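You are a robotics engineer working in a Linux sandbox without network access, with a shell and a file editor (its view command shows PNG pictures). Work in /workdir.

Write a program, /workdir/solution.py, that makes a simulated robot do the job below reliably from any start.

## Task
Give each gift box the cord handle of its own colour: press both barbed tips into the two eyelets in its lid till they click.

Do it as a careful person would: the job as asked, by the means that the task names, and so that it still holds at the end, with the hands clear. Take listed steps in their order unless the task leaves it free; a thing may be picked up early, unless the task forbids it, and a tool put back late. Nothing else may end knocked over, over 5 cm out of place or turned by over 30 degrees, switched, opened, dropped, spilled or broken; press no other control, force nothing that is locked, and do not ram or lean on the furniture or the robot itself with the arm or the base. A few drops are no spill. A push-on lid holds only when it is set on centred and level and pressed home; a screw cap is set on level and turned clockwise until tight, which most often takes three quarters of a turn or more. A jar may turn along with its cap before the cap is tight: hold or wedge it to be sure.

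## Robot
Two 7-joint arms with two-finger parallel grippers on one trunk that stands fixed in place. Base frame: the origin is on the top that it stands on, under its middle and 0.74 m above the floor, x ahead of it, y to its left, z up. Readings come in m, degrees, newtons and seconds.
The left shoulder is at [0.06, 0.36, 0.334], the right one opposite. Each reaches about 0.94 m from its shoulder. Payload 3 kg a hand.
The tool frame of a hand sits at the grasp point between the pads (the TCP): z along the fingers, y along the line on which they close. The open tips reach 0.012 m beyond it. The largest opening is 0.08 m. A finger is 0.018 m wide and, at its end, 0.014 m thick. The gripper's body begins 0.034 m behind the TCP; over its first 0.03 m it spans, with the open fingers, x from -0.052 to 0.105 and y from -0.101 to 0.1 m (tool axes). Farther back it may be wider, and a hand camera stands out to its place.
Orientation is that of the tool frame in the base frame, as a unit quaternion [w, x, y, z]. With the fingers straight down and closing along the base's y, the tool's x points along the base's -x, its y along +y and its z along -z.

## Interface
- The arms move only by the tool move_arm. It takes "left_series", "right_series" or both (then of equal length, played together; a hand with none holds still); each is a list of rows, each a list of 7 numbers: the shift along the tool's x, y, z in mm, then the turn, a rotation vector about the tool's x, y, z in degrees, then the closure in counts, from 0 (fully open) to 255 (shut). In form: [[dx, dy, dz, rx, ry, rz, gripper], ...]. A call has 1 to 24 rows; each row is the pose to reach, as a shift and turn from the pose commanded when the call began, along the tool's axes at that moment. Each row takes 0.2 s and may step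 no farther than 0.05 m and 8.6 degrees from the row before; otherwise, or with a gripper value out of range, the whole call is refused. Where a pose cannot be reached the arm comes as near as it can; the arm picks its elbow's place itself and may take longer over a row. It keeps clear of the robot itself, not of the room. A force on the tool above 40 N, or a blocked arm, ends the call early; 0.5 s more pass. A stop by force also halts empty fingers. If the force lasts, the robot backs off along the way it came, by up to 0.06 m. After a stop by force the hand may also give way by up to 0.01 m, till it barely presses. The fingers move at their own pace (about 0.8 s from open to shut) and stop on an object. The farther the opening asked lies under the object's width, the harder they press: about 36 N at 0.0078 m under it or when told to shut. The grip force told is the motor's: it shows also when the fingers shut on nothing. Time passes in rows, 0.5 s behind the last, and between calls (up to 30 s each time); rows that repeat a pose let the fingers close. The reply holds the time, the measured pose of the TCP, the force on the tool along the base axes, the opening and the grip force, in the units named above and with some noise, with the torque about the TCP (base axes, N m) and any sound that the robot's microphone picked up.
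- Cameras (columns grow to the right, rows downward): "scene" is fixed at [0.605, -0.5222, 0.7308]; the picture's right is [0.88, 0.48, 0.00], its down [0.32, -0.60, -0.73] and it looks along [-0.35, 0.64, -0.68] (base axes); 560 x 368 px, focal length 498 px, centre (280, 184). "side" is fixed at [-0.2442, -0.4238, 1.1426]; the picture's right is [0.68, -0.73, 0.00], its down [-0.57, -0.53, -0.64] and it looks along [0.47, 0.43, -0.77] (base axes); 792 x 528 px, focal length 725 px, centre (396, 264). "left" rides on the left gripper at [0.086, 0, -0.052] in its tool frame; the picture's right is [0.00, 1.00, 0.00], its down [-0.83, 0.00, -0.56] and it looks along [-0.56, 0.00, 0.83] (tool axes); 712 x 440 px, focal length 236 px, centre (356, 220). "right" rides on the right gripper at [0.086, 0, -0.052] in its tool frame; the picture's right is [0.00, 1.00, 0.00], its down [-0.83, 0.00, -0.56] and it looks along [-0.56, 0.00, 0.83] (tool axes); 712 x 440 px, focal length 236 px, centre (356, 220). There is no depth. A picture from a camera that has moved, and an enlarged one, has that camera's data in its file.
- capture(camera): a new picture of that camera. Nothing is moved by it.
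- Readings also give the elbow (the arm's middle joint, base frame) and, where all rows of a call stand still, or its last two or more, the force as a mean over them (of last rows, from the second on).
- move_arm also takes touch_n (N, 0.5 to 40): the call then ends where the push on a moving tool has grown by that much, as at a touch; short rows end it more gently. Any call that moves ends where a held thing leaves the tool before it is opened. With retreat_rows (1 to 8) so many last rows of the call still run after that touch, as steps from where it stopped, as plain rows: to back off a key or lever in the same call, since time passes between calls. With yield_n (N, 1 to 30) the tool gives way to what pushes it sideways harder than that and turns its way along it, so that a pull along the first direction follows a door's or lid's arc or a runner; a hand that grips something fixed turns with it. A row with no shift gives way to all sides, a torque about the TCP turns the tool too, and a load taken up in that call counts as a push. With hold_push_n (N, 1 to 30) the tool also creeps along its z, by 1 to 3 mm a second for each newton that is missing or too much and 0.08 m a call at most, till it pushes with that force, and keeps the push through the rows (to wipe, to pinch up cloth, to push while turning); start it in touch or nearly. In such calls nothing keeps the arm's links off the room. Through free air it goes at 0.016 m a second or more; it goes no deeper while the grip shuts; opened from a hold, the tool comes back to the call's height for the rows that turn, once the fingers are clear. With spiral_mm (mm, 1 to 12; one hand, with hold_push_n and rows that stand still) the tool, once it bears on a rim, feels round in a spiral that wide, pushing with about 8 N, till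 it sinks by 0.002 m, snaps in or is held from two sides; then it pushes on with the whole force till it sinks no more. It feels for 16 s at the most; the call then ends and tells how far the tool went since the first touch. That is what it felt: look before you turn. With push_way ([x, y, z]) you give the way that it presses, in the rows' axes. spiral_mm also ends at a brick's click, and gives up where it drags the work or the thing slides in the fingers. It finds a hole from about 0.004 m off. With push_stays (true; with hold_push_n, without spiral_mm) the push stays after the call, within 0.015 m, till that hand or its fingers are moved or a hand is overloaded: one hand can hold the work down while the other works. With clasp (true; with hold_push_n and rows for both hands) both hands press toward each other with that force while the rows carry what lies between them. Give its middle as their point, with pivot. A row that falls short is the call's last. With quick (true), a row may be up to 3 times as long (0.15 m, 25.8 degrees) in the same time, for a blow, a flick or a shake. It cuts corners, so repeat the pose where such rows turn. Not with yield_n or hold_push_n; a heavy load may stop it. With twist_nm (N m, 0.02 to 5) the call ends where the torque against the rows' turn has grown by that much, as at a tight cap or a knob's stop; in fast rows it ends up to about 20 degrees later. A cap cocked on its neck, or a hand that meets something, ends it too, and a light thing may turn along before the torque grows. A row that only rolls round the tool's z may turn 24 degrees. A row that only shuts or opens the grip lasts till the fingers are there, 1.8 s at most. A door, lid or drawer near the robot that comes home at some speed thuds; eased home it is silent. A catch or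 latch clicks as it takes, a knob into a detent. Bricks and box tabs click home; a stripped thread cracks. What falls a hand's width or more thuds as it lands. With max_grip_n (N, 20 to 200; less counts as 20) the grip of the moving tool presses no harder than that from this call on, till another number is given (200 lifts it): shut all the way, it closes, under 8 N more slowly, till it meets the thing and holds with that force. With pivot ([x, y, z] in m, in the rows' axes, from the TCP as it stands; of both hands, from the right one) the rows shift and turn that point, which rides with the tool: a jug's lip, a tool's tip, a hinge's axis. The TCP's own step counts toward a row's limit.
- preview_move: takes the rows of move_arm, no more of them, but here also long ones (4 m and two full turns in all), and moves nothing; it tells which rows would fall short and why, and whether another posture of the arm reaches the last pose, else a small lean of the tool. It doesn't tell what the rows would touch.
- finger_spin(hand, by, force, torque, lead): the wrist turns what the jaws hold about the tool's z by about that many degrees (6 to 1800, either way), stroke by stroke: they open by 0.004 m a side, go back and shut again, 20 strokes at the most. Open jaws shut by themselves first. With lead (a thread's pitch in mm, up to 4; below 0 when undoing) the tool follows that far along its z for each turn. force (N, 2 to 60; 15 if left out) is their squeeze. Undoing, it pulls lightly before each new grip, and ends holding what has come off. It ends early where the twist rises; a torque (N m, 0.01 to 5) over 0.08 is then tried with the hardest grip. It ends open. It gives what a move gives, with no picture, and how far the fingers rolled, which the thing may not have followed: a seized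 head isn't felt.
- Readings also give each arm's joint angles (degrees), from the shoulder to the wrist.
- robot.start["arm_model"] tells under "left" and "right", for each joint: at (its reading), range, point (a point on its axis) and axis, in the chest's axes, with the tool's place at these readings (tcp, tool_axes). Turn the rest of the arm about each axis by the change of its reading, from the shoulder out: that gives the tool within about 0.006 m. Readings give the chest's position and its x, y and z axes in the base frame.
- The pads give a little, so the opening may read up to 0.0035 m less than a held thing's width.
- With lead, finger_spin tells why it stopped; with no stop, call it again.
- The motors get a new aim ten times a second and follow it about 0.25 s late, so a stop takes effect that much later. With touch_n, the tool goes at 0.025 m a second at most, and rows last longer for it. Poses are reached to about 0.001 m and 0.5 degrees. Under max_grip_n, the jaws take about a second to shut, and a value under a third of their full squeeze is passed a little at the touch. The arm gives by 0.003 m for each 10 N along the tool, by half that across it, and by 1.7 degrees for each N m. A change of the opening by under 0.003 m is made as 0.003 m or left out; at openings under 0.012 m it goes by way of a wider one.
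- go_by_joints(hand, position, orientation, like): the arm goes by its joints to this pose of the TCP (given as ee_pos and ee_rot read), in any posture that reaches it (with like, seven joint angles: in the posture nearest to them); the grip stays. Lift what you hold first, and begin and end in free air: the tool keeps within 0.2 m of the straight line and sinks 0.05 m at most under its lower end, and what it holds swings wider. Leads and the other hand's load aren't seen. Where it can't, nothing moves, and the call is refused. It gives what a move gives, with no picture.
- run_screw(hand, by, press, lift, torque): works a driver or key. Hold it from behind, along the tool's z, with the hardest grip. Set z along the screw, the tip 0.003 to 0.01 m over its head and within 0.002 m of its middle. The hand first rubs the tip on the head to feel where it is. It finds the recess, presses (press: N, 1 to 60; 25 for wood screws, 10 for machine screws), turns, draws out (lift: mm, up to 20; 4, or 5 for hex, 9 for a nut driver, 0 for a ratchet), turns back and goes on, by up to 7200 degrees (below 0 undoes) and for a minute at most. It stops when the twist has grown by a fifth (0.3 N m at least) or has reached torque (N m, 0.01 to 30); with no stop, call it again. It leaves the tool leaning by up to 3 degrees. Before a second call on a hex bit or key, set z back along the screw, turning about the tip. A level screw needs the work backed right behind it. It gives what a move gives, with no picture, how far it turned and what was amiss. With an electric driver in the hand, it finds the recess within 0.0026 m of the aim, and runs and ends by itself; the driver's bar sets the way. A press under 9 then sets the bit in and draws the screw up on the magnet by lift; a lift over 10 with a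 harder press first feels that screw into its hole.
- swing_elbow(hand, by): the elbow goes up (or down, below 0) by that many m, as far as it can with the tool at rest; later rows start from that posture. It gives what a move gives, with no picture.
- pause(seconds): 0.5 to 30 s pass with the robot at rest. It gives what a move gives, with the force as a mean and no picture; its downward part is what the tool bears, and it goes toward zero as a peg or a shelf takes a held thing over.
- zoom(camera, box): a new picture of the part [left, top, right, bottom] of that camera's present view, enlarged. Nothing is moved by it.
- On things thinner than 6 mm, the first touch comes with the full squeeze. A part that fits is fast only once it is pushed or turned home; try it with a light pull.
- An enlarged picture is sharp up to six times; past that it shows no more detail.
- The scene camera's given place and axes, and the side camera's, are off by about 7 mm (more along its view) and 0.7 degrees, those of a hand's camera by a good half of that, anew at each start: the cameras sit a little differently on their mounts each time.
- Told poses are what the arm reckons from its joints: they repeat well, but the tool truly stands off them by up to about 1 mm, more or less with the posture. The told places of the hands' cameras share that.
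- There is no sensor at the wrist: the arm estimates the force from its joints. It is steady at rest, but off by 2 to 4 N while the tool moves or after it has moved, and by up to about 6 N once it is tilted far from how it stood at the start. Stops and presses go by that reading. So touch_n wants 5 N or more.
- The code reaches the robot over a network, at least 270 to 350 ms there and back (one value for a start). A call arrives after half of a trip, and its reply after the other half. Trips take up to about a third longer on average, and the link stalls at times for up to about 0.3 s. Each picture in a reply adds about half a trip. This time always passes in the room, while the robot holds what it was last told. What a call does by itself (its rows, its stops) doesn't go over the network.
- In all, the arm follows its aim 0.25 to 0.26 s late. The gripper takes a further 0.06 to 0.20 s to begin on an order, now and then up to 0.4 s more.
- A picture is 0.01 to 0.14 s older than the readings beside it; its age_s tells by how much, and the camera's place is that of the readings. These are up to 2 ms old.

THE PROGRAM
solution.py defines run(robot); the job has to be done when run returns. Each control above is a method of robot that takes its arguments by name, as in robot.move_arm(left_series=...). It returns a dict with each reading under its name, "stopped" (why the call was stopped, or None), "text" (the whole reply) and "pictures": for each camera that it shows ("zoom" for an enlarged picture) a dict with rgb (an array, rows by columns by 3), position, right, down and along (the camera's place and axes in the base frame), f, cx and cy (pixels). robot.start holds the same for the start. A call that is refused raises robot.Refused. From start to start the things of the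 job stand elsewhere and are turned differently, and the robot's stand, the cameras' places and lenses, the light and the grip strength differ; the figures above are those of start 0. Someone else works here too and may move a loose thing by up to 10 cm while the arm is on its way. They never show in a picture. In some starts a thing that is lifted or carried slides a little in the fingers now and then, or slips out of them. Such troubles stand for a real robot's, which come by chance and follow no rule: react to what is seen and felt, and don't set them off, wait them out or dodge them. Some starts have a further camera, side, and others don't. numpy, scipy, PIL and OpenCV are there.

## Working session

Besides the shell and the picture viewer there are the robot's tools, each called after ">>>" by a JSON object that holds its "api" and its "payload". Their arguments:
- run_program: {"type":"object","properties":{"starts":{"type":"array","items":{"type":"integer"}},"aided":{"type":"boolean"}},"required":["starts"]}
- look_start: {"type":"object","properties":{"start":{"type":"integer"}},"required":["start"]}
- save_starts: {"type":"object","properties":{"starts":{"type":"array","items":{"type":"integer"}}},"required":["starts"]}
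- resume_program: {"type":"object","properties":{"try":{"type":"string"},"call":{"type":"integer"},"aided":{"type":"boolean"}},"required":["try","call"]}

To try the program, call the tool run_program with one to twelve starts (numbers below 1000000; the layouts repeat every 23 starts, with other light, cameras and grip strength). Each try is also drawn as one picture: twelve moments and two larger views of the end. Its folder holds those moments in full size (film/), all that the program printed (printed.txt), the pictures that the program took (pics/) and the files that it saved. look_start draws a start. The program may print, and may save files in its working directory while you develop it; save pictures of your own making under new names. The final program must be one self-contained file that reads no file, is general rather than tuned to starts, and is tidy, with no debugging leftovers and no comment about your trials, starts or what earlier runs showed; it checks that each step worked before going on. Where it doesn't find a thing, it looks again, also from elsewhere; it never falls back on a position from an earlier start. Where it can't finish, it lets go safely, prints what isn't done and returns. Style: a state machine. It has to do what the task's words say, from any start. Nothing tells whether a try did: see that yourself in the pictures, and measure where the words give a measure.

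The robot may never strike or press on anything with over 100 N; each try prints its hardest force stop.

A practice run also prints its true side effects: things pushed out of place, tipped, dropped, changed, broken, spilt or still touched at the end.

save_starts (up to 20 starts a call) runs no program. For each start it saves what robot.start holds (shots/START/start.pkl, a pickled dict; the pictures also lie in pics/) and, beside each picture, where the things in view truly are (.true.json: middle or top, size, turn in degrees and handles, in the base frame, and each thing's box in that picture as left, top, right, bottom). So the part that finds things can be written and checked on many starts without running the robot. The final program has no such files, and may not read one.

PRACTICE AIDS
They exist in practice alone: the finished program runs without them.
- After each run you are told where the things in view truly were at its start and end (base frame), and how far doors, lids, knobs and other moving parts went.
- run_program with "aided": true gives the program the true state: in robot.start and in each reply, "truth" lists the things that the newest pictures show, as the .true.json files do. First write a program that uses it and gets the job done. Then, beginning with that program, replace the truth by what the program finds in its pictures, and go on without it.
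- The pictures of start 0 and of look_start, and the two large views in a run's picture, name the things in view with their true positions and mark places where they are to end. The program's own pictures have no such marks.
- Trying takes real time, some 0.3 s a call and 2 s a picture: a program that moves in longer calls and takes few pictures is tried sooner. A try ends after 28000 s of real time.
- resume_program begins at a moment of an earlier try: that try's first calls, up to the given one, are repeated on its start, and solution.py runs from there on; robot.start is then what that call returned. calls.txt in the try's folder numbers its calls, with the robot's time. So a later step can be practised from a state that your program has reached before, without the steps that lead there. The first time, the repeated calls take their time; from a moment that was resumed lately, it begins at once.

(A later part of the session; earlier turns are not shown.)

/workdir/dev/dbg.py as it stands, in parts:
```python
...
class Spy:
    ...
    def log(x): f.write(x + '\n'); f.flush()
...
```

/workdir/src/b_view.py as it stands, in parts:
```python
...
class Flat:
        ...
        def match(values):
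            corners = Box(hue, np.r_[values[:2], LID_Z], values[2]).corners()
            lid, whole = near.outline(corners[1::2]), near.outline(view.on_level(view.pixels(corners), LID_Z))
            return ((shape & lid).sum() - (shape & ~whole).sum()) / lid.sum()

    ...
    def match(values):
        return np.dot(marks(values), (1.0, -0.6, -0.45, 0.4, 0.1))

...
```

>>> {"api": "run_program", "payload": {"starts": [0,1,2,3,5,6,7,8], "aided": true}}

```text
start 0: the program ran to its end; ended at 968 s after 527 calls; force stops 0; side effects: none; picture: runs/013_start0/film.png
truly, at the start (base frame, m): purple cord handle middle [0.228, 0.011, 0.003]; purple cord tip middle [0.293, 0.051, 0.007], turned -81.0 degrees; purple cord tip middle [0.302, -0.008, 0.007], turned -81.0 degrees; pink cord handle middle [0.237, -0.12, 0.003]; pink cord tip middle [0.296, -0.073, 0.007], turned -75.0 degrees; pink cord tip middle [0.312, -0.131, 0.007], turned -75.0 degrees; green cord handle middle [0.24, 0.312, 0.003]; green cord tip middle [0.316, 0.306, 0.007], turned -118.0 degrees; green cord tip middle [0.288, 0.253, 0.007], turned -118.0 degrees; purple cord spool middle [0.635, 0.53, 0.045], turned -90.0 degrees; purple gift box middle [0.449, 0.236, 0.03], turned -78.0 degrees; handle chart middle [0.613, 0.127, 0.113], turned -92.0 degrees; green gift box middle [0.445, -0.124, 0.03], turned -117.0 degrees; pink gift box middle [0.435, 0.044, 0.03], turned -84.0 degrees; green webbing roll middle [0.625, -0.38, 0.013], turned -90.0 degrees
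truly, at the end (base frame, m): purple cord handle middle [0.271, 0.015, 0.003]; purple cord tip middle [0.266, 0.065, 0.007], turned 120.0 degrees; purple cord tip middle [0.242, 0.008, 0.011], turned 141.0 degrees; pink cord handle middle [0.275, -0.132, 0.004]; pink cord tip middle [0.284, -0.15, 0.01], turned -125.0 degrees; pink cord tip middle [0.26, -0.147, 0.006], turned -39.0 degrees; green cord handle middle [0.434, -0.214, 0.034]; green cord tip middle [0.429, -0.156, 0.066], turned 157.0 degrees; green cord tip middle [0.435, -0.321, 0.007], turned -172.0 degrees
Not done: 2 of 2 tips aren't in the box at [0.45 0.24].
Not done: 2 of 2 tips aren't in the box at [0.44 0.04].
Not done: 1 of 2 tips aren't in the box at [ 0.45 -0.12].
968 s ScagCLo ScaScaScagCLo ScaScagCLo ScagClClmPo ScagCLo ScagCLo ScagCLo ScagCLo ScagCLo ScagCLo ScagCLo ScagCLo ScagCLo ScagCLo ScagCLo Scao ScaScagCLo ScagCLo ScagCLo ScaScagCLo ScagCLo ScScSF [0, 0, 1]

start 1: the program ran to its end; ended at 654 s after 361 calls; force stops 0; side effects: none; picture: runs/013_start1/film.png
truly, at the start (base frame, m): purple cord handle middle [0.247, -0.017, 0.003]; purple cord tip middle [0.319, -0.015, 0.007], turned -107.0 degrees; purple cord tip middle [0.301, -0.074, 0.006], turned -107.0 degrees; pink cord handle middle [0.2, -0.2, 0.003]; pink cord tip middle [0.245, -0.138, 0.007], turned -59.0 degrees; pink cord tip middle [0.276, -0.19, 0.007], turned -59.0 degrees; green cord handle middle [0.174, -0.031, 0.003]; green cord tip middle [0.213, 0.034, 0.006], turned -59.0 degrees; green cord tip middle [0.243, -0.012, 0.007], turned -66.0 degrees; green gift box middle [0.451, -0.274, 0.03], turned -104.0 degrees; handle chart middle [0.616, -0.127, 0.113],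 turned -93.0 degrees; purple gift box middle [0.422, 0.1, 0.03], turned -62.0 degrees; purple cord spool middle [0.635, 0.38, 0.045], turned -90.0 degrees; pink gift box middle [0.414, -0.056, 0.03], turned -79.0 degrees; green webbing roll middle [0.625, -0.53, 0.013], turned -90.0 degrees
truly, at the end (base frame, m): purple cord handle middle [0.433, 0.12, 0.071]; purple cord tip middle [0.439, 0.069, 0.066], turned -159.0 degrees; purple cord tip middle [0.405, 0.132, 0.066], turned 23.0 degrees; pink cord handle middle [0.014, -0.038, 0.003]; pink cord tip middle [0.048, 0.032, 0.007], turned 39.0 degrees; pink cord tip middle [-0.078, -0.059, 0.007], turned -147.0 degrees; green cord handle middle [0.25, -0.207, 0.005]; green cord tip middle [0.259, -0.211, 0.007], turned 34.0 degrees; green cord tip middle [0.233, -0.219, 0.009], turned -82.0 degrees
Not done: 2 of 2 tips aren't in the box at [ 0.41 -0.05].
Not done: 2 of 2 tips aren't in the box at [ 0.45 -0.27].
654 s ScagCLo ScagCLo ScagCLo ScagCLo ScagClmPo ScagCLo ScagCLo ScagCLo ScagCLo ScagClmPo Scao Scao Scao Scao ScaScao Scao ScagCCo ScScSF [2, 0, 0]

start 2: the program ran to its end; ended at 1004 s after 640 calls; force stops 6, the hardest at 46 N; side effects: none; picture: runs/013_start2/film.png
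truly, at the start (base frame, m): purple cord handle middle [0.226, -0.042, 0.003]; purple cord tip middle [0.286, 0.004, 0.007], turned -76.0 degrees; purple cord tip middle [0.301, -0.054, 0.007], turned -76.0 degrees; pink cord handle middle [0.263, -0.128, 0.003]; pink cord tip middle [0.334, -0.102, 0.007], turned -94.0 degrees; pink cord tip middle [0.331, -0.162, 0.007], turned -94.0 degrees; green cord handle middle [0.213, 0.154, 0.003]; green cord tip middle [0.281, 0.187, 0.007], turned -87.0 degrees; green cord tip middle [0.284, 0.127, 0.007], turned -87.0 degrees; handle chart middle [0.623, 0.034, 0.113], turned -93.0 degrees; purple gift box middle [0.468, 0.207, 0.03], turned -95.0 degrees; green gift box middle [0.438, -0.129, 0.03], turned -106.0 degrees; pink gift box middle [0.43, 0.049, 0.03], turned -108.0 degrees; purple cord spool middle [0.635, 0.48, 0.045], turned -90.0 degrees
truly, at the end (base frame, m): purple cord handle middle [0.403, -0.152, 0.046]; purple cord tip middle [0.403, -0.213, 0.007], turned 130.0 degrees; purple cord tip middle [0.437, -0.108, 0.067], turned 43.0 degrees; pink cord handle middle [0.273, -0.102, 0.004]; pink cord tip middle [0.288, -0.134, 0.007], turned 60.0 degrees; pink cord tip middle [0.273, -0.146, 0.006], turned 78.0 degrees; green cord handle middle [0.424, -0.227, 0.03]; green cord tip middle [0.415, -0.293, 0.007], turned 90.0 degrees; green cord tip middle [0.428, -0.163, 0.066], turned 140.0 degrees
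Not done: 2 of 2 tips aren't in the box at [0.47 0.21].
Not done: 2 of 2 tips aren't in the box at [0.43 0.05].
Not done: 1 of 2 tips aren't in the box at [ 0.44 -0.13].
1004 s ScagCLo ScagCLo ScagCLo ScagCLo ScagClClClmPo ScagCLo ScagClmPLo ScagClmPLo ScagCLo ScagCLo Scao ScagCLo Scao Scao Scao Scao ScagCLo ScagCLo Scao Scao ScaScaScao Scao ScaScaScao ScScSF [0, 0, 1]

start 3: the program ran to its end; ended at 1085 s after 563 calls; force stops 0; side effects: none; picture: runs/013_start3/film.png
truly, at the start (base frame, m): purple cord handle middle [0.209, 0.035, 0.003]; purple cord tip middle [0.265, 0.085, 0.007], turned -72.0 degrees; purple cord tip middle [0.284, 0.029, 0.007], turned -72.0 degrees; pink cord handle middle [0.202, -0.114, 0.003]; pink cord tip middle [0.278, -0.105, 0.007], turned -106.0 degrees; pink cord tip middle [0.261, -0.162, 0.007], turned -106.0 degrees; green cord handle middle [0.189, 0.175, 0.003]; green cord tip middle [0.262, 0.195, 0.007], turned -99.0 degrees; green cord tip middle [0.253, 0.135, 0.007], turned -99.0 degrees; purple cord spool middle [0.635, 0.48, 0.045], turned -90.0 degrees; handle chart middle [0.61, -0.008, 0.113], turned -87.0 degrees; purple gift box middle [0.44, 0.228, 0.03], turned -110.0 degrees; green gift box middle [0.425, -0.196, 0.03], turned -94.0 degrees; pink gift box middle [0.416, 0.037, 0.03], turned -120.0 degrees; green webbing roll middle [0.625, -0.43, 0.013], turned -90.0 degrees
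truly, at the end (base frame, m): purple cord handle middle [0.235, 0.137, 0.003]; purple cord tip middle [0.241, 0.083, 0.007], turned -2.0 degrees; purple cord tip middle [0.283, 0.138, 0.007], turned -47.0 degrees; pink cord handle middle [0.284, -0.115, 0.003]; pink cord tip middle [0.28, -0.145, 0.007], turned -157.0 degrees; pink cord tip middle [0.26, -0.151, 0.007], turned 34.0 degrees; green cord handle middle [0.182, -0.111, 0.005]; green cord tip middle [0.18, -0.14, 0.018], turned -61.0 degrees; green cord tip middle [0.189, -0.144, 0.006], turned 179.0 degrees
Not done: 2 of 2 tips aren't in the box at [0.44 0.23].
Not done: 2 of 2 tips aren't in the box at [0.42 0.04].
Not done: 2 of 2 tips aren't in the box at [ 0.43 -0.2 ].
1085 s ScagCLo ScagClClClCLo ScagCLo ScagCLo ScagCLo ScagCLo ScaScagCLo ScagCLo ScagCLo ScagCLo ScaScaScaScao ScaScagCLo ScagCLo ScagCLo ScagCLo ScaScaScaScaScaScao ScaScagCLo Scao ScaScao ScaScao Scao Scao Scao SF [0, 0, 0]

start 5: the program ran to its end; ended at 1024 s after 587 calls; force stops 0; side effects: none; picture: runs/013_start5/film.png
truly, at the start (base frame, m): purple cord handle middle [0.163, -0.056, 0.003]; purple cord tip middle [0.212, 0.001, 0.007], turned -64.0 degrees; purple cord tip middle [0.238, -0.052, 0.007], turned -64.0 degrees; pink cord handle middle [0.031, -0.139, 0.003]; pink cord tip middle [0.1, -0.106, 0.007], turned -88.0 degrees; pink cord tip middle [0.102, -0.166, 0.007], turned -88.0 degrees; green cord handle middle [0.13, 0.116, 0.003]; green cord tip middle [0.167, 0.183, 0.007], turned -52.0 degrees; green cord tip middle [0.204, 0.136, 0.007], turned -52.0 degrees; handle chart middle [0.527, 0.024, 0.113], turned -89.0 degrees; purple cord spool middle [0.535, 0.43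, 0.045], turned -90.0 degrees; purple gift box middle [0.317, 0.124, 0.03], turned -87.0 degrees; green gift box middle [0.338, -0.206, 0.03], turned -83.0 degrees; pink gift box middle [0.347, -0.05, 0.03], turned -106.0 degrees; green webbing roll middle [0.525, -0.48, 0.013], turned -90.0 degrees
truly, at the end (base frame, m): purple cord handle middle [0.159, -0.05, 0.003]; purple cord tip middle [0.179, 0.001, 0.007], turned 47.0 degrees; purple cord tip middle [0.186, -0.1, 0.007], turned -96.0 degrees; pink cord handle middle [0.311, -0.085, 0.036]; pink cord tip middle [0.343, -0.121, 0.006], turned -91.0 degrees; pink cord tip middle [0.256, 0.003, 0.007], turned -138.0 degrees; green cord handle middle [0.295, -0.222, 0.035]; green cord tip middle [0.242, -0.128, 0.007], turned 24.0 degrees; green cord tip middle [0.342, -0.242, 0.066], turned 117.0 degrees
Not done: 2 of 2 tips aren't in the box at [0.32 0.13].
Not done: 2 of 2 tips aren't in the box at [ 0.35 -0.05].
Not done: 1 of 2 tips aren't in the box at [ 0.34 -0.2 ].
1024 s ScagCLo ScagCLo ScagClCLo Scao Scao Scao Scao ScagCLo ScaScagCLo ScaScagClmPo ScagCLo ScagCLo Scao ScagCLo ScagCLo Scao ScagCCLo ScagCLo ScagCLo ScagCLo ScagCLo ScagCLo ScagCLo ScagCLo ScagCLo ScaScagCLo ScSF [0, 0, 1]

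start 6: the program ran to its end; ended at 931 s after 556 calls; force stops 0; side effects: none; picture: runs/013_start6/film.png
truly, at the start (base frame, m): purple cord handle middle [0.263, -0.09, 0.003]; purple cord tip middle [0.338, -0.092, 0.007], turned -115.0 degrees; purple cord tip middle [0.313, -0.146, 0.007], turned -115.0 degrees; pink cord handle middle [0.137, -0.154, 0.003]; pink cord tip middle [0.208, -0.126, 0.007], turned -92.0 degrees; pink cord tip middle [0.206, -0.186, 0.007], turned -92.0 degrees; green cord handle middle [0.257, 0.071, 0.003]; green cord tip middle [0.331, 0.086, 0.007], turned -102.0 degrees; green cord tip middle [0.319, 0.027, 0.007], turned -102.0 degrees; handle chart middle [0.618, 0.012, 0.113], turned -92.0 degrees; green gift box middle [0.406, -0.279, 0.03], turned -93.0 degrees; green webbing roll middle [0.625, -0.53, 0.013], turned -90.0 degrees; purple gift box middle [0.449, 0.097, 0.03], turned -68.0 degrees; pink gift box middle [0.439, -0.093, 0.03], turned -71.0 degrees; purple cord spool middle [0.635, 0.38, 0.045], turned -90.0 degrees
truly, at the end (base frame, m): purple cord handle middle [0.473, 0.08, 0.073]; purple cord tip middle [0.462, 0.064, 0.066], turned -138.0 degrees; purple cord tip middle [0.436, 0.131, 0.066], turned 3.0 degrees; pink cord handle middle [0.252, -0.015, 0.004]; pink cord tip middle [0.214, -0.074, 0.007], turned 64.0 degrees; pink cord tip middle [0.286, -0.005, 0.006], turned 106.0 degrees; green cord handle middle [0.235, -0.178, 0.003]; green cord tip middle [0.231, -0.111, 0.007], turned -26.0 degrees; green cord tip middle [0.269, -0.12, 0.007], turned -48.0 degrees
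Not done: 2 of 2 tips aren't in the box at [ 0.44 -0.09].
Not done: 2 of 2 tips aren't in the box at [ 0.41 -0.28].
931 s ScagClmPo ScagCLo ScagClmPo ScagCLo ScagCLo ScagCLo ScagCLo ScagCLo Scao Scao ScaScagCLo ScaScao ScaScagCLo ScagCLo ScagCLo ScagCLo ScagCLo ScagCLo ScagCLo ScagCLo ScagCLo ScagCLo ScagCLo ScagCLo SF [2, 0, 0]

start 7: the program ran to its end; ended at 656 s after 391 calls; force stops 0; side effects: gb pink cord is still touched; picture: runs/013_start7/film.png
truly, at the start (base frame, m): purple cord handle middle [0.292, 0.016, 0.003]; purple cord tip middle [0.339, 0.076, 0.007], turned -62.0 degrees; purple cord tip middle [0.368, 0.023, 0.007], turned -62.0 degrees; pink cord handle middle [0.258, -0.194, 0.003]; pink cord tip middle [0.307, -0.135, 0.007], turned -63.0 degrees; pink cord tip middle [0.334, -0.189, 0.007], turned -63.0 degrees; green cord handle middle [0.136, 0.13, 0.003]; green cord tip middle [0.211, 0.143, 0.007], turned -104.0 degrees; green cord tip middle [0.197, 0.084, 0.007], turned -104.0 degrees; purple cord spool middle [0.635, 0.48, 0.045], turned -90.0 degrees; green gift box middle [0.429, -0.172, 0.03], turned -111.0 degrees; handle chart middle [0.624, 0.035, 0.113], turned -91.0 degrees; purple gift box middle [0.422, 0.166, 0.03], turned -99.0 degrees; green webbing roll middle [0.625, -0.43, 0.013], turned -90.0 degrees; pink gift box middle [0.456, 0.008, 0.03], turned -94.0 degrees
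truly, at the end (base frame, m): purple cord handle middle [0.441, 0.256, 0.032]; purple cord tip middle [0.428, 0.202, 0.067], turned 9.0 degrees; purple cord tip middle [0.434, 0.365, 0.007], turned -169.0 degrees; pink cord handle middle [0.29, -0.379, 0.622]; pink cord tip middle [0.286, -0.38, 0.499], turned -67.0 degrees; pink cord tip middle [0.314, -0.378, 0.653], turned 55.0 degrees; green cord handle middle [0.44, -0.177, 0.071]; green cord tip middle [0.443, -0.139, 0.066], turned -178.0 degrees; green cord tip middle [0.417, -0.206, 0.066], turned -147.0 degrees
Not done: 1 of 2 tips aren't in the box at [0.42 0.17].
Not done: 2 of 2 tips aren't in the box at [0.46 0.01].
656 s ScagClClmPo ScagCLo ScagCLo ScagCLo ScagCLo ScagCLo ScagClmPo ScagCLo ScagClmPo ScagCLo ScagCLo ScagCLo Scao ScagCLo ScagCLo ScScSF [1, 0, 2]

start 8: the program ran to its end; ended at 954 s after 556 calls; force stops 1, the hardest at 40 N; side effects: none; picture: runs/013_start8/film.png
truly, at the start (base frame, m): purple cord handle middle [0.135, -0.011, 0.003]; purple cord tip middle [0.197, 0.039, 0.006], turned -80.0 degrees; purple cord tip middle [0.208, -0.025, 0.006], turned -81.0 degrees; pink cord handle middle [0.093, -0.055, 0.003]; pink cord tip middle [0.153, -0.003, 0.006], turned -61.0 degrees; pink cord tip middle [0.164, -0.059, 0.006], turned -70.0 degrees; green cord handle middle [0.179, 0.12, 0.003]; green cord tip middle [0.242, 0.163, 0.007], turned -79.0 degrees; green cord tip middle [0.253, 0.104, 0.007], turned -79.0 degrees; handle chart middle [0.524, 0.123, 0.113], turned -89.0 degrees; purple cord spool middle [0.535, 0.53, 0.045], turned -90.0 degrees; pink gift box middle [0.345, 0.085, 0.03], turned -90.0 degrees; green gift box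 middle [0.328, -0.054, 0.03], turned -86.0 degrees; purple gift box middle [0.352, 0.25, 0.03], turned -96.0 degrees
truly, at the end (base frame, m): purple cord handle middle [0.302, -0.279, 0.003]; purple cord tip middle [0.276, -0.283, 0.006], turned -49.0 degrees; purple cord tip middle [0.3, -0.294, 0.006], turned 155.0 degrees; pink cord handle middle [0.181, 0.122, 0.004]; pink cord tip middle [0.199, 0.15, 0.006], turned 46.0 degrees; pink cord tip middle [0.176, 0.154, 0.007], turned 52.0 degrees; green cord handle middle [0.358, -0.05, 0.063]; green cord tip middle [0.329, -0.09, 0.066], turned -8.0 degrees; green cord tip middle [0.324, -0.018, 0.066], turned 72.0 degrees
Not done: 2 of 2 tips aren't in the box at [0.35 0.25].
Not done: 2 of 2 tips aren't in the box at [0.34 0.08].
953 s ScagCLo ScagClmPo ScagClmPo ScagCLo ScagCLo ScagCLo ScagCLo Scao ScagCLo ScagCLo ScagCLo ScagCLo Scao ScagCLo ScagClClCLo ScagCLo ScagCLo Scao ScagCLo ScagCLo ScacagCLo ScSF [0, 0, 2]
```

```bash
cd /workdir; sed -n '/^survey/,$p' runs/013_start0/log.txt | grep -vE "zoom|capture" | sed 's/ n[0-9]* \[[^]]*\]//; s/F \[[^]]*\]//' | cut -c1-170 | head -90
```

```text
survey @43.1 #28
    #29 46.2 go_by_joints l like [ 41.  -7.   2. 112.  14.  90.  42.] -> [ 0.3631 -0.0002  0.4217]  w 0.0275 q [ 41.  -7.   3. 112.  14.  90.  42.]
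  boxes -80 [0.4486 0.2376] 101.6 [0 0] m0; -23 [0.4349 0.0448] 96.0 [0 0] m0; 132 [ 0.4447 -0.1229] 63.1 [0 0] m0
  tips -80 [0.299 0.054] 12 s1.25 c0; -80 [ 0.308 -0.007] 8 s1.25 c0; -23 [ 0.318 -0.128] 15 s1.17 c0; -23 [ 0.302 -0.07 ] 15 s1.15 c0; 132 [0.321 0.305] -28 s1.17 c0; 13
  cpu 0.7
choose @46.2 #30
  plan left hue -80 cost 5.5 first [ 0.289 -0.009  0.34   7.978  0.   ] last [ 0.289 -0.009  0.013  7.978  0.   ] about 
  cpu 4.3
approach @46.2 #30
    #31 53.4 go_by_joints l like [ 58. -20.  -0. 139.  -0.  61.  66.] -> [ 0.2888 -0.0094  0.3403]  w 0.0275 q [ 59. -20.  -0. 139.  -0.  61.  66.]
    #32 53.4 preview_move l every row is in reach
    #33 56.2 move_arm l -> [ 0.2889 -0.0089  0.1224]  w 0.0275 q [ 56.   5.   2. 150.  -0.  25.  66.]
    #36 58.6 move_arm l -> [ 0.2928 -0.0084  0.048 ]  w 0.0275 q [ 56.  18.   1. 148.  -1.  14.  67.]
    #38 61.4 move_arm l -> [ 0.2946 -0.009   0.0129]  w 0.0275 q [ 57.  25.  -0. 146.  -2.   9.  68.]
  cpu 0.3
grasp @61.4 #38
    #39 63.0 move_arm l -> [ 0.2945 -0.0089  0.013 ]  w 0.0117 q [ 57.  25.  -0. 146.  -2.   9.  68.]
    #40 64.5 move_arm l -> [ 0.2945 -0.0084  0.0505]  w 0.0117 q [ 57.  18.   0. 148.  -2.  13.  68.]
    hold [-31.1573   0.       6.836 ] 179.8 -> None
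  cpu 0.0
carry @64.5 #41
    #42 67.6 move_arm l -> [ 0.295  -0.0082  0.34  ]  w 0.0117 q [ 58. -20.  -0. 138.  -1.  61.  67.]
    hold [-31.1573   0.       6.836 ] 179.8 -> None
  plan left hue -80 cost 5.5 first [ 0.289 -0.009  0.34   7.978  0.   ] last [ 0.289 -0.009  0.013  7.978  0.   ] about 
  cpu 0.0
lay_down @67.6 #43
    #44 71.6 go_by_joints l like [ 60.   3.  -0. 153.  -1.  24.  60.] -> [0.2712 0.0003 0.1201]  w 0.0117 q [ 57.   3.   2. 153.  -1.  23.  61.]
    #45 71.6 preview_move l every row is in reach
    #46 73.3 move_arm l -> [ 0.2695 -0.0003  0.0484]  w 0.0117 q [ 60.  16.   0. 152.  -1.  12.  60.]
    #47 75.5 move_arm l -> [0.2719 0.0001 0.0148]  w 0.0117 q [ 60.  23.  -0. 150.  -1.   7.  60.]
  cpu 1.5
let_go @75.5 #47
    #48 77.1 move_arm l -> [0.2718 0.0002 0.0148]  w 0.0275 q [ 60.  23.  -0. 150.  -1.   7.  60.]
    #49 79.1 move_arm l -> [0.2717 0.0005 0.1997]  w 0.0275 q [ 58. -10.   1. 152.   0.  38.  59.]
  cpu 0.0
survey @79.1 #49
    #50 81.4 go_by_joints l like [ 41.  -7.   2. 112.  14.  90.  42.] -> [ 0.3632 -0.0002  0.4211]  w 0.0275 q [ 45.  -7.  -1. 112.  14.  90.  42.]
  boxes -80 [0.4486 0.2375] 101.6 [0 0] m1; -23 [0.4349 0.0447] 95.9 [0 0] m0; 132 [ 0.4446 -0.123 ] 63.1 [0 0] m0
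  tips -80 [ 0.284 -0.002] -2 s1.27 c0; -80 [ 0.229 -0.021] -90 s1.25 c0; -23 [ 0.318 -0.128] 15 s1.18 c0; -23 [ 0.302 -0.07 ] 16 s1.16 c0; 132 [0.32  0.305] -27 s1.19 c0
  cpu 0.6
choose @81.4 #51
  plan left hue -23 cost 5.5 first [ 0.284 -0.075  0.34  15.567  0.   ] last [ 0.284 -0.075  0.013 15.567  0.   ] about 
  cpu 3.8
approach @81.4 #51
    #52 88.1 go_by_joints l like [ 61. -10.   1. 129.   0.  61.  78.] -> [ 0.2842 -0.0747  0.3401]  w 0.0275 q [ 58. -10.   5. 129.   1.  61.  78.]
    #53 88.1 preview_move l every row is in reach
    #54 90.6 move_arm l -> [ 0.2843 -0.0755  0.1232]  w 0.0275 q [ 56.  12.   6. 140.  -2.  29.  80.]
  cpu 0.1
survey @90.6 #55
    #56 93.7 go_by_joints l like [ 41.  -7.   2. 112.  14.  90.  42.] -> [0.363  0.0002 0.4215]  w 0.0275 q [ 43.  -7.   1. 112.  14.  90.  42.]
  boxes -80 [0.4486 0.2378] 101.6 [0 0] m1; -23 [0.4349 0.045 ] 95.9 [0 0] m1; 132 [ 0.4446 -0.1226] 63.1 [0 0] m0
  tips -80 [ 0.284 -0.002] -4 s1.26 c0; -80 [ 0.229 -0.021] -91 s1.24 c0; -23 [ 0.302 -0.069] 17 s1.15 c0; -23 [ 0.318 -0.128] 14 s1.15 c0; 132 [0.321 0.305] -27 s1.20 c0
  cpu 0.7
choose @93.7 #57
  plan left hue -80 cost 5.5 first [ 0.265 -0.001  0.34  -3.748  0.   ] last [ 0.265 -0.001  0.013 -3.748  0.   ] about 
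  cpu 4.0
approach @93.7 #57
    #58 100.6 go_by_joints l like [ 60. -23.  -0. 142.  -0.  62.  57.] -> [ 0.2648 -0.0008  0.3396]  w 0.0275 q [ 62. -24.  -1. 142.  -1.  61.  57.]
    #59 100.6 preview_move l every row is in reach
    #60 103.1 move_arm l -> [ 0.2648 -0.0001  0.1237]  w 0.0275 q [ 60.   2.   1. 154.   0.  24.  56.]
  cpu 0.1
survey @103.1 #61
    #62 106.2 go_by_joints l like [ 41.  -7.   2. 112.  14.  90.  42.] -> [0.3629 0.0003 0.4223]  w 0.0275 q [ 43.  -7.   1. 112.  14.  90.  42.]
  boxes -80 [0.4487 0.2376] 101.6 [0 0] m2; -23 [0.435  0.0448] 95.9 [0 0] m1; 132 [ 0.4445 -0.1228] 63.1 [0 0] m0
  tips -80 [ 0.284 -0.002] -3 s1.25 c0; -80 [ 0.229 -0.021] -90 s1.25 c0; -23 [ 0.302 -0.07 ] 16 s1.17 c0; -23 [ 0.318 -0.128] 14 s1.14 c0; 132 [0.321 0.305] -27 s1.19 c0
  cpu 0.6
choose @106.2 #63
  plan left hue -23 cost 5.6 first [  0.3    -0.132   0.34  194.496 -14.   ] last [  0.3    -0.132   0.015 194.496 -14.   ] about 
  cpu 3.6
approach @106.2 #63
    #64 115.0 go_by_joints l like [ 55.  -1.  13. 120. -16.  61. -90.] -> [ 0.2995 -0.1327  0.3394]  w 0.0275 q [ 55.  -1.  13. 120. -16.  60. -90.]
    #65 115.0 preview_move l every row is in reach
    #66 117.6 move_arm l -> [ 0.2997 -0.1323  0.1254]  w 0.0275 q [ 55.  19.  11. 128. -31.  35. -74.]
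    #69 120.0 move_arm l -> [ 0.2998 -0.133   0.0494]  w 0.0275 q [ 59.  29.   6. 125. -37.  28. -67.]
    #71 122.7 move_arm l -> [ 0.2988 -0.1323  0.0152]  w 0.0275 q [ 60.  34.   4. 124. -40.  25. -65.]
  cpu 0.2
grasp @122.7 #71
    #72 124.5 move_arm l -> [ 0.2989 -0.1322  0.0153]  w 0.0114 q [ 60.  34.   4. 124. -40.  25. -65.]
    #73 125.5 move_arm l -> [ 0.2981 -0.1322  0.0495]  w 0.0114 q [ 58.  29.   6. 126. -38.  28. -67.]
    hold [27.9885  0.     16.1977] 13.9 -> None
  cpu 0.0
carry @125.5 #74
    #75 128.8 move_arm l -> [ 0.2981 -0.1318  0.3411]  w 0.0114 q [ 52.  -2.  16. 120. -15.  61. -90.]
    hold [27.9885  0.     16.1977] 13.9 -> None
  plan left hue -23 cost 5.6 first [  0.3    -0.132   0.34  194.496 -14.   ] last [  0.3    -0.132   0.015 194.496 -14.   ] about 
  cpu 0.0
lay_down @128.8 #76
    #77 132.7 go_by_joints l like [  38.   19.   25.  135.  -41.   18. -126.] -> [ 0.2766 -0.1365  0.1204]  w 0.0114 q [  37.   19.   26.  135.  -41.   18. -126.]
    #78 132.7 preview_move l every row is in reach
    #79 134.4 move_arm l -> [ 0.2766 -0.1356  0.0508]  w 0.0114 q [  46.   29.   15.  131.  -56.   13. -113.]
```

```bash
cd /workdir && cat > lg.sh <<'EOF'
#!/bin/bash
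# lg.sh run from to : condensed log between call numbers
awk -v a=${2:-0} -v b=${3:-99999} '{ if (match($0,/#[0-9]+/)) n=substr($0,RSTART+1,RLENGTH-1)+0; if (n>=a && n<=b) print }' /workdir/runs/$1/log.txt | grep -vE "zoom|capture|cpu|is in reach" | sed 's/ n[0-9]* \[[^]]*\]//; s/like \[[^]]*\]//; s/  */ /g' | cut -c1-${4:-170}
EOF
chmod +x lg.sh; grep -E "TRUTH" runs/013_start*/log.txt | cut -c1-200; grep -E "STOPPED" runs/013_start*/log.txt | sed 's/ n[0-9]* \[[^]]*\]//; s/  */ /g' | cut -c1-260; grep -h "heard" runs/013_start*/log.txt | grep -o "<.*>" | sort | uniq -c; grep -c REFUSED runs/013_start*/log.txt;  grep -h "fall short" runs/013_start*/log.txt | grep -o "(row [0-9]*: [^;]*" | cut -d: -f2 | sort | uniq -c
```

```text
runs/013_start5/log.txt:    TRUTH moved purple gift box [ 0.317  0.124  0.03  -0.087] -> [ 0.321  0.126  0.03  -0.09 ]
runs/013_start0/log.txt: #345 626.1 move_arm l -> [ 0.276 -0.1369 0.0242] F [ 1.2 -0.7 0.5] w 0.0112 q [ 67. 32. 0. 127. -0. 21. -158.] STOPPED stopped in row 1 (left hand): the force on the tool changed by as much as was asked; the commanded pose now lies on 
runs/013_start0/log.txt: #388 713.8 move_arm r -> [0.2433 0.0141 0.0161] F [-0.3 0.1 0. ] w 0.0110 q [ 64. 23. 0. 150. 0. 8. -161.] STOPPED stopped in row 2 (right hand): the force on the tool changed by as much as was asked; the commanded pose now lies on the
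runs/013_start0/log.txt: #401 741.1 move_arm l -> [ 0.2866 -0.1367 0.0239] F [-1.6 0.6 3. ] w 0.0282 q [ 57. 33. 7. 126. -9. 22. -144.] STOPPED stopped in row 2 (left hand): the force on the tool changed by as much as was asked; the commanded pose now lies on 
runs/013_start0/log.txt: #519 947.6 move_arm l -> [ 0.2793 -0.1389 0.024 ] F [-0.7 -0.5 1.2] w 0.0110 q [ 66. 32. 0. 126. 0. 21. -159.] STOPPED stopped in row 2 (left hand): the force on the tool changed by as much as was asked; the commanded pose now lies on 
runs/013_start1/log.txt: #205 365.7 move_arm l -> [ 0.2431 -0.2124 0.0241] F [ 0.2 -0.7 0.6] w 0.0110 q [ 70. 38. 2. 114. -2. 28. -62.] STOPPED stopped in row 2 (left hand): the force on the tool changed by as much as was asked; the commanded pose now lies on 
runs/013_start1/log.txt: #226 403.8 move_arm l -> [ 0.2434 -0.2125 0.0241] F [-1. 0.6 0. ] w 0.0112 q [ 70. 38. 2. 114. -3. 28. -61.] STOPPED stopped in row 2 (left hand): the force on the tool changed by as much as was asked; the commanded pose now lies on th
runs/013_start1/log.txt: #283 498.7 move_arm l -> [ 0.2533 -0.2167 0.021 ] F [-0.7 1.2 -1.7] w 0.0278 q [ 72. 39. -0. 112. 0. 29. 90.] STOPPED stopped in row 2 (left hand): the force on the tool changed by as much as was asked; the commanded pose now lies on t
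runs/013_start1/log.txt: #353 637.0 go_by_joints r like [ 34. -15. 22. 140. 13. 43. -23.] -> [ 0.2796 -0.0538 0.3137] F [ 0.3 0.5 -2.6] w 0.0000 q [ 45. -22. 16. 143. -10. 71. -48.] STOPPED stopped (right hand): the held thing left the tool; the commanded pose
runs/013_start2/log.txt: #88 151.6 move_arm l -> [ 0.1839 -0.0139 0.016 ] F [0.2 0.6 1.6] w 0.0112 q [ 47. 23. 15. 151. -42. 9. 58.] STOPPED stopped in row 2 (left hand): the force on the tool changed by as much as was asked; the commanded pose now lies on the
runs/013_start2/log.txt: #214 345.8 move_arm r -> [ 0.437 -0.0946 0.087 ] F [-1.1 1.9 3.4] w 0.0112 q [108. 45. -55. 158. 12. -26. 57.] STOPPED stopped in row 2 (right hand): the force on the tool passed its limit at 46 N (the readings are from after the stop)
runs/013_start2/log.txt: #222 355.7 move_arm r -> [ 0.4352 -0.0945 0.0871] F [0.3 1. 5.3] w 0.0112 q [108. 44. -54. 158. 13. -26. 56.] STOPPED stopped in row 2 (right hand): the force on the tool passed its limit at 46 N (the readings are from after the stop);
runs/013_start2/log.txt: #235 371.6 move_arm r -> [ 0.4333 -0.0945 0.0869] F [1.1 1.9 1.4] w 0.0112 q [107. 44. -53. 158. 15. -27. 55.] STOPPED stopped in row 2 (right hand): the force on the tool passed its limit at 46 N (the readings are from after the stop)
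runs/013_start2/log.txt: #303 462.9 move_arm l -> [ 0.4394 -0.0877 0.0869] F [-1.4 3.4 3.1] w 0.0118 q [ -24. 66. 67. 131. -146. 49. 100.] STOPPED stopped in row 2 (left hand): the force on the tool passed its limit at 45 N (the readings are from after the sto
runs/013_start2/log.txt: #312 474.0 move_arm l -> [ 0.4377 -0.0865 0.0871] F [-1.6 3.6 4.9] w 0.0118 q [ -24. 66. 67. 131. -146. 49. 100.] STOPPED stopped in row 2 (left hand): the force on the tool passed its limit at 42 N (the readings are from after the sto
runs/013_start2/log.txt: #334 500.7 move_arm l -> [ 0.4389 -0.0855 0.0871] F [-2.2 2.4 2.9] w 0.0115 q [ -24. 66. 67. 131. -146. 48. 101.] STOPPED stopped in row 2 (left hand): the force on the tool passed its limit at 43 N (the readings are from after the sto
runs/013_start2/log.txt: #487 737.4 move_arm l -> [ 0.2772 -0.1371 0.0252] F [1. 2. 0.9] w 0.0112 q [ 65. 32. 1. 127. -2. 21. 23.] STOPPED stopped in row 1 (left hand): the force on the tool changed by as much as was asked; the commanded pose now lies on the r
runs/013_start2/log.txt: #508 770.7 move_arm l -> [ 0.2766 -0.1376 0.0251] F [-1.1 1.9 0. ] w 0.0118 q [ 64. 32. 2. 127. -2. 21. 22.] STOPPED stopped in row 2 (left hand): the force on the tool changed by as much as was asked; the commanded pose now lies on th
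runs/013_start2/log.txt: #524 794.3 move_arm l -> [ 0.2823 -0.148 0.0247] F [-0.2 1.4 0.4] w 0.0278 q [ 65. 33. 1. 124. -1. 23. 56.] STOPPED stopped in row 2 (left hand): the force on the tool changed by as much as was asked; the commanded pose now lies on the
runs/013_start2/log.txt: #540 821.2 move_arm l -> [ 0.2826 -0.1476 0.026 ] F [-0.3 2.5 0.9] w 0.0278 q [ 63. 33. 2. 126. -44. 18. -86.] STOPPED stopped in row 2 (left hand): the force on the tool changed by as much as was asked; the commanded pose now lies on 
runs/013_start2/log.txt: #582 896.1 move_arm l -> [ 0.2837 -0.1478 0.0273] F [-2. 2. 2.] w 0.0278 q [ 62. 33. 5. 124. -77. 26. -54.] STOPPED stopped in row 2 (left hand): the force on the tool changed by as much as was asked; the commanded pose now lies on the
runs/013_start2/log.txt: #632 988.3 move_arm l -> [ 0.2808 -0.131 0.0244] F [-0.5 2. 3.2] w 0.0278 q [ 65. 32. 1. 128. -2. 20. 41.] STOPPED stopped in row 2 (left hand): the force on the tool changed by as much as was asked; the commanded pose now lies on the 
runs/013_start3/log.txt: #89 134.2 move_arm r -> [ 0.1837 -0.061 0.019 ] F [-0.1 -1.5 4. ] w 0.0118 q [ 58. 23. 5. 144. 11. 47. 8.] STOPPED stopped in row 2 (right hand): the force on the tool changed by as much as was asked; the commanded pose now lies on the
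runs/013_start3/log.txt: #152 251.8 move_arm r -> [0.2428 0.0881 0.0166] F [-0.9 1.2 1.7] w 0.0114 q [ 66. 28. 1. 138. -3. 15. 25.] STOPPED stopped in row 1 (right hand): the force on the tool changed by as much as was asked; the commanded pose now lies on the
runs/013_start3/log.txt: #173 291.1 move_arm r -> [0.271 0. 0.0248] F [1.8 1.3 1.3] w 0.0118 q [ 60. 21. -0. 151. -1. 8. 60.] STOPPED stopped in row 1 (right hand): the force on the tool changed by as much as was asked; the commanded pose now lies on the row's
runs/013_start3/log.txt: #201 348.9 move_arm l -> [ 0.2768 -0.1368 0.024 ] F [ 0.8 -0.8 -0.5] w 0.0118 q [ 64. 32. 2. 127. -2. 21. 23.] STOPPED stopped in row 1 (left hand): the force on the tool changed by as much as was asked; the commanded pose now lies on 
runs/013_start3/log.txt: #301 551.8 move_arm l -> [ 0.2673 -0.012 0.0234] F [ 1. -0.6 0.5] w 0.0277 q [ 48. 23. 10. 144. -57. 22. -41.] STOPPED stopped in row 2 (left hand): the force on the tool changed by as much as was asked; the commanded pose now lies on 
runs/013_start3/log.txt: #351 649.4 move_arm l -> [ 0.1884 -0.0747 0.0223] F [-0.1 0.2 -1.4] w 0.0110 q [ 72. 24. 1. 144. -2. 12. 75.] STOPPED stopped in row 2 (left hand): the force on the tool changed by as much as was asked; the commanded pose now lies on t
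runs/013_start3/log.txt: #395 729.6 move_arm l -> [ 0.1845 -0.1359 0.0242] F [ 0.8 -0.3 0.3] w 0.0114 q [ 74. 29. 2. 133. -4. 19. -57.] STOPPED stopped in row 1 (left hand): the force on the tool changed by as much as was asked; the commanded pose now lies on 
runs/013_start3/log.txt: #487 930.0 move_arm l -> [ 0.1737 -0.1439 0.0241] F [-0.6 -2.2 -1.4] w 0.0285 q [ 75. 30. 2. 132. -4. 19. -71.] STOPPED stopped in row 2 (left hand): the force on the tool changed by as much as was asked; the commanded pose now lies on
runs/013_start3/log.txt: #506 970.1 move_arm l -> [ 0.2687 -0.1546 0.0244] F [-1.4 -2.1 -0.4] w 0.0285 q [ 55. 34. 11. 124. -16. 23. -164.] STOPPED stopped in row 2 (left hand): the force on the tool changed by as much as was asked; the commanded pose now lies
runs/013_start3/log.txt: #525 1012.6 move_arm l -> [ 0.2647 -0.1586 0.0257] F [-0.9 -2.6 1.5] w 0.0281 q [ 57. 34. 6. 128. -47. 6. -129.] STOPPED stopped in row 2 (left hand): the force on the tool changed by as much as was asked; the commanded pose now lies o
runs/013_start3/log.txt: #537 1036.8 move_arm l -> [ 0.2655 -0.1594 0.0259] F [ 0. -0.8 0.7] w 0.0281 q [ 54. 34. 9. 128. -47. 7. 47.] STOPPED stopped in row 2 (left hand): the force on the tool changed by as much as was asked; the commanded pose now lies on t
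runs/013_start3/log.txt: #560 1078.1 move_arm l -> [ 0.2668 -0.163 0.0244] F [ 3.4 -2.1 -0.5] w 0.0285 q [ 65. 38. 3. 112. 1. 44. 11.] STOPPED stopped in row 2 (left hand): the force on the tool changed by as much as was asked; the commanded pose now lies on t
runs/013_start5/log.txt: #80 131.1 move_arm r -> [0.1898 0.0001 0.024 ] F [-0.7 -1.3 2. ] w 0.0111 q [ 69. 19. 0. 156. -4. 5. -106.] STOPPED stopped in row 2 (right hand): the force on the tool changed by as much as was asked; the commanded pose now lies on th
runs/013_start5/log.txt: #108 179.2 move_arm l -> [0.2439 0.1369 0.0453] F [0.2 0. 1.5] w 0.0115 q [ 47. 12. 3. 156. 3. 40. 2.] STOPPED stopped in row 1 (left hand): the force on the tool changed by as much as was asked; the commanded pose now lies on the row'
runs/013_start5/log.txt: #203 351.1 move_arm r -> [ 0.2715 -0.0748 0.017 ] F [-0.4 -2. 1.8] w 0.0107 q [ 44. 20. 1. 151. -98. 10. -38.] STOPPED stopped in row 2 (right hand): the force on the tool changed by as much as was asked; the commanded pose now lies on
runs/013_start5/log.txt: #286 485.1 move_arm l -> [ 0.1565 -0.0619 0.0255] F [0.7 0.1 2.2] w 0.0118 q [ 77. 24. -1. 140. 15. 29. -163.] STOPPED stopped in row 1 (left hand): the force on the tool changed by as much as was asked; the commanded pose now lies on 
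runs/013_start5/log.txt: #298 509.2 move_arm l -> [ 0.1518 -0.0955 0.0228] F [-0.5 -0.3 0. ] w 0.0278 q [ 89. 26. -9. 137. 48. 25. 44.] STOPPED stopped in row 2 (left hand): the force on the tool changed by as much as was asked; the commanded pose now lies on 
runs/013_start6/log.txt: #181 283.2 move_arm l -> [ 0.2451 -0.0888 0.0165] F [0.9 0.5 3.5] w 0.0118 q [ 66. 28. 2. 137. -3. 15. 25.] STOPPED stopped in row 2 (left hand): the force on the tool changed by as much as was asked; the commanded pose now lies on the
runs/013_start6/log.txt: #223 360.2 move_arm l -> [ 0.2482 -0.15 0.0175] F [ 3. -1.7 3.6] w 0.0116 q [ 66. 33. 3. 126. -4. 21. -107.] STOPPED stopped in row 2 (left hand): the force on the tool changed by as much as was asked; the commanded pose now lies on th
runs/013_start6/log.txt: #235 380.6 move_arm l -> [0.2749 0.004 0.0225] F [2.7 0.8 2.9] w 0.0275 q [ 59. 21. 0. 150. 1. 8. 50.] STOPPED stopped in row 2 (left hand): the force on the tool changed by as much as was asked; the commanded pose now lies on the row'
runs/013_start6/log.txt: #247 398.9 move_arm l -> [0.2954 0.0194 0.0242] F [2.3 0.9 2.2] w 0.0276 q [ 53. 21. 2. 151. -4. 8. -8.] STOPPED stopped in row 2 (left hand): the force on the tool changed by as much as was asked; the commanded pose now lies on the ro
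runs/013_start6/log.txt: #266 433.5 move_arm l -> [0.2684 0.0148 0.016 ] F [1.3 1. 2.9] w 0.0275 q [ 57. 22. 1. 152. -3. 5. 57.] STOPPED stopped in row 2 (left hand): the force on the tool changed by as much as was asked; the commanded pose now lies on the row
runs/013_start6/log.txt: #275 449.8 move_arm l -> [0.2712 0.0009 0.0289] F [1.6 0. 1.6] w 0.0111 q [ 60. 20. -0. 151. 1. 9. 59.] STOPPED stopped in row 1 (left hand): the force on the tool changed by as much as was asked; the commanded pose now lies on the row
runs/013_start6/log.txt: #294 480.2 move_arm l -> [ 0.2674 -0.0039 0.0249] F [1.3 0.5 1.7] w 0.0281 q [ 59. 21. 1. 150. -2. 8. -20.] STOPPED stopped in row 3 (left hand): the force on the tool changed by as much as was asked; the commanded pose now lies on the
runs/013_start6/log.txt: #322 524.9 move_arm l -> [ 0.2713 -0.0004 0.0161] F [ 2.8 -0.4 3.6] w 0.0118 q [ 60. 23. -0. 150. -0. 7. 60.] STOPPED stopped in row 1 (left hand): the force on the tool changed by as much as was asked; the commanded pose now lies on t
runs/013_start6/log.txt: #343 561.0 move_arm l -> [ 0.1895 -0.0747 0.0158] F [1.2 2.6 1.2] w 0.0117 q [ 75. 26. -1. 143. 1. 11. -107.] STOPPED stopped in row 2 (left hand): the force on the tool changed by as much as was asked; the commanded pose now lies on t
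runs/013_start6/log.txt: #376 620.2 move_arm l -> [ 0.2185 -0.079 0.016 ] F [3.5 1.2 3.1] w 0.0277 q [ 68. 26. 2. 141. -4. 12. -90.] STOPPED stopped in row 2 (left hand): the force on the tool changed by as much as was asked; the commanded pose now lies on the
runs/013_start6/log.txt: #385 633.9 move_arm l -> [ 0.2439 -0.0616 0.0244] F [3.1 0.3 1. ] w 0.0110 q [ 64. 24. 2. 143. -2. 13. -67.] STOPPED stopped in row 1 (left hand): the force on the tool changed by as much as was asked; the commanded pose now lies on th
runs/013_start6/log.txt: #406 669.0 move_arm l -> [ 0.243 -0.1371 0.0238] F [3.3 0.9 3.6] w 0.0111 q [ 66. 31. 3. 129. -3. 20. -63.] STOPPED stopped in row 1 (left hand): the force on the tool changed by as much as was asked; the commanded pose now lies on the
runs/013_start6/log.txt: #469 774.1 move_arm l -> [ 0.2491 -0.1508 0.0251] F [ 2.7 -0.3 2.6] w 0.0116 q [ 70. 32. -0. 126. -0. 21. 70.] STOPPED stopped in row 1 (left hand): the force on the tool changed by as much as was asked; the commanded pose now lies on 
runs/013_start6/log.txt: #532 885.2 move_arm l -> [ 0.2715 -0.0004 0.0248] F [ 2.2 -1. 2.3] w 0.0118 q [ 58. 21. 1. 151. -4. 8. -118.] STOPPED stopped in row 1 (left hand): the force on the tool changed by as much as was asked; the commanded pose now lies on t
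runs/013_start6/log.txt: #553 923.6 move_arm l -> [ 0.2705 -0.0005 0.0163] F [3.4 1.8 0.9] w 0.0113 q [ 59. 23. 0. 150. -1. 7. -119.] STOPPED stopped in row 1 (left hand): the force on the tool changed by as much as was asked; the commanded pose now lies on th
runs/013_start7/log.txt: #105 171.5 move_arm l -> [ 0.1832 -0.1364 0.016 ] F [0.2 1.1 2.2] w 0.0112 q [ 74. 30. 2. 132. -3. 17. -57.] STOPPED stopped in row 2 (left hand): the force on the tool changed by as much as was asked; the commanded pose now lies on th
runs/013_start7/log.txt: #147 245.4 move_arm l -> [ 0.2899 -0.0188 0.0161] F [1.5 0.7 2.6] w 0.0112 q [ 59. 25. 0. 145. 0. 10. -31.] STOPPED stopped in row 2 (left hand): the force on the tool changed by as much as was asked; the commanded pose now lies on the
runs/013_start7/log.txt: #283 472.9 move_arm r -> [ 0.2896 -0.0182 0.0239] F [-0.4 0.4 2.4] w 0.0108 q [ 53. 22. 4. 143. -20. 28. -15.] STOPPED stopped in row 1 (right hand): the force on the tool changed by as much as was asked; the commanded pose now lies on
runs/013_start7/log.txt: #325 543.0 move_arm r -> [0.2715 0.0003 0.0242] F [-0.1 -0.3 0.3] w 0.0112 q [ 60. 21. -0. 150. 0. 9. 59.] STOPPED stopped in row 2 (right hand): the force on the tool changed by as much as was asked; the commanded pose now lies on the
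runs/013_start7/log.txt: #337 563.9 move_arm r -> [ 0.2846 -0.0149 0.0186] F [-0.7 1.2 2.7] w 0.0281 q [ 54. 22. 2. 151. -4. 7. -0.] STOPPED stopped in row 2 (right hand): the force on the tool changed by as much as was asked; the commanded pose now lies on th
runs/013_start7/log.txt: #358 598.1 move_arm r -> [ 0.2893 -0.0188 0.0251] F [-0.7 0.3 -0.3] w 0.0112 q [ 53. 22. 4. 144. -20. 28. -15.] STOPPED stopped in row 1 (right hand): the force on the tool changed by as much as was asked; the commanded pose now lies o
runs/013_start8/log.txt: #219 358.3 move_arm r -> [0.183 0.1373 0.0245] F [ 0.5 -1.2 5.3] w 0.0114 q [ 74. 29. 2. 133. -5. 18. -55.] STOPPED stopped in row 1 (right hand): the force on the tool changed by as much as was asked; the commanded pose now lies on th
runs/013_start8/log.txt: #354 603.6 move_arm r -> [0.1853 0.1364 0.0266] F [0.5 0.6 4.3] w 0.0109 q [ 82. 29. -3. 133. 53. 16. 73.] STOPPED stopped in row 2 (right hand): the force on the tool changed by as much as was asked; the commanded pose now lies on the
runs/013_start8/log.txt: #391 658.4 move_arm r -> [ 0.1833 -0.2112 0.0183] F [0. 1. 5.3] w 0.0112 q [103. 26. -44. 160. 33. 50. -22.] STOPPED stopped in row 1 (right hand): the force on the tool changed by as much as was asked; the commanded pose now lies on t
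runs/013_start8/log.txt: #434 738.8 move_arm l -> [ 0.298 -0.2682 0.0146] F [ 0.1 2.6 -0.2] w 0.0282 q [ 61. 46. 7. 104. -30. 18. -137.] STOPPED stopped in row 2 (left hand): the force on the tool passed its limit at 40 N (the readings are from after the stop)
runs/013_start8/log.txt: #459 782.9 move_arm l -> [ 0.288 -0.2894 0.0226] F [0.6 2. 2. ] w 0.0281 q [ 77. 47. -6. 101. 26. 20. -40.] STOPPED stopped in row 2 (left hand): the force on the tool changed by as much as was asked; the commanded pose now lies on the
runs/013_start8/log.txt: #547 932.8 move_arm l -> [ 0.2906 -0.2808 0.026 ] F [0. 2.8 1.2] w 0.0117 q [ 36. 54. 34. 101. -48. 26. -172.] STOPPED stopped in row 1 (left hand): the force on the tool changed by as much as was asked; the commanded pose now lies on 
     12 <heard: snap>
      3 <heard: thud>
runs/013_start0/log.txt:2
runs/013_start1/log.txt:0
runs/013_start2/log.txt:0
runs/013_start3/log.txt:0
runs/013_start5/log.txt:9
runs/013_start6/log.txt:0
runs/013_start7/log.txt:1
runs/013_start8/log.txt:13
```

```bash
cd /workdir && grep -nE "^(locate_eyelet|aim|press)" -A14 runs/013_start2/log.txt | grep -E "locate_eyelet|boxes|aim @" | cut -c1-170 | head -30;  grep -nE "^(locate_eyelet|aim|press)" -A14 runs/013_start3/log.txt | grep -E "locate_eyelet|boxes|aim @" | cut -c1-170 | head
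```

```text
234:locate_eyelet @229.6 #129
239-  boxes -82 [0.4668 0.2067] 84.8 [0 0] m4; -25 [0.4294 0.0485] 72.3 [0 0] m0; 133 [ 0.4384 -0.1292] 73.9 [0 0] m0
249:locate_eyelet @236.1 #136
254-  boxes -82 [0.4668 0.2067] 84.8 [0 0] m4; -25 [0.4294 0.0485] 72.3 [0 0] m0; 133 [ 0.4378 -0.1296] 73.9 [0 0] m0
264:locate_eyelet @243.2 #143
270-  boxes -82 [0.4668 0.2067] 84.8 [0 0] m4; -25 [0.4294 0.0485] 72.3 [0 0] m0; 133 [ 0.4382 -0.1292] 73.6 [0 0] m0
272:aim @248.8 #147
276-  boxes -82 [0.4668 0.2067] 84.8 [0 0] m4; -25 [0.4294 0.0485] 72.3 [0 0] m0; 133 [ 0.4385 -0.1294] 73.6 [0 0] m0
369:locate_eyelet @332.2 #200
375-  boxes -82 [0.467  0.2064] 84.8 [0 0] m4; -25 [0.4295 0.0483] 72.4 [0 0] m0; 133 [ 0.4379 -0.1293] 73.6 [1 0] m1
377:aim @335.6 #204
382-  boxes -82 [0.467  0.2064] 84.8 [0 0] m4; -25 [0.4295 0.0483] 72.4 [0 0] m0; 133 [ 0.4379 -0.1293] 73.6 [1 0] m1
488:locate_eyelet @448.6 #289
494-  boxes -82 [0.4675 0.2061] 84.5 [0 0] m4; -25 [0.4293 0.0483] 72.1 [0 0] m0; 133 [ 0.4366 -0.1286] 73.6 [1 0] m3
496:aim @451.9 #293
500-  boxes -82 [0.4675 0.2061] 84.5 [0 0] m4; -25 [0.4293 0.0483] 72.1 [0 0] m0; 133 [ 0.4365 -0.1287] 73.6 [1 0] m3
111:locate_eyelet @109.8 #66
116-  boxes -81 [0.4391 0.229 ] 69.7 [0 0] m0; -24 [0.4153 0.0382] 60.4 [0 0] m1; 132 [ 0.4252 -0.195 ] 86.4 [0 0] m0
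126:locate_eyelet @115.5 #73
131-  boxes -81 [0.4391 0.229 ] 69.7 [0 0] m0; -24 [0.4153 0.0382] 60.4 [0 0] m1; 132 [ 0.4252 -0.195 ] 86.4 [0 0] m0
141:locate_eyelet @121.5 #80
146-  boxes -81 [0.4391 0.229 ] 69.7 [0 0] m0; -24 [0.4153 0.0382] 60.4 [0 0] m1; 132 [ 0.4252 -0.195 ] 86.4 [0 0] m0
```

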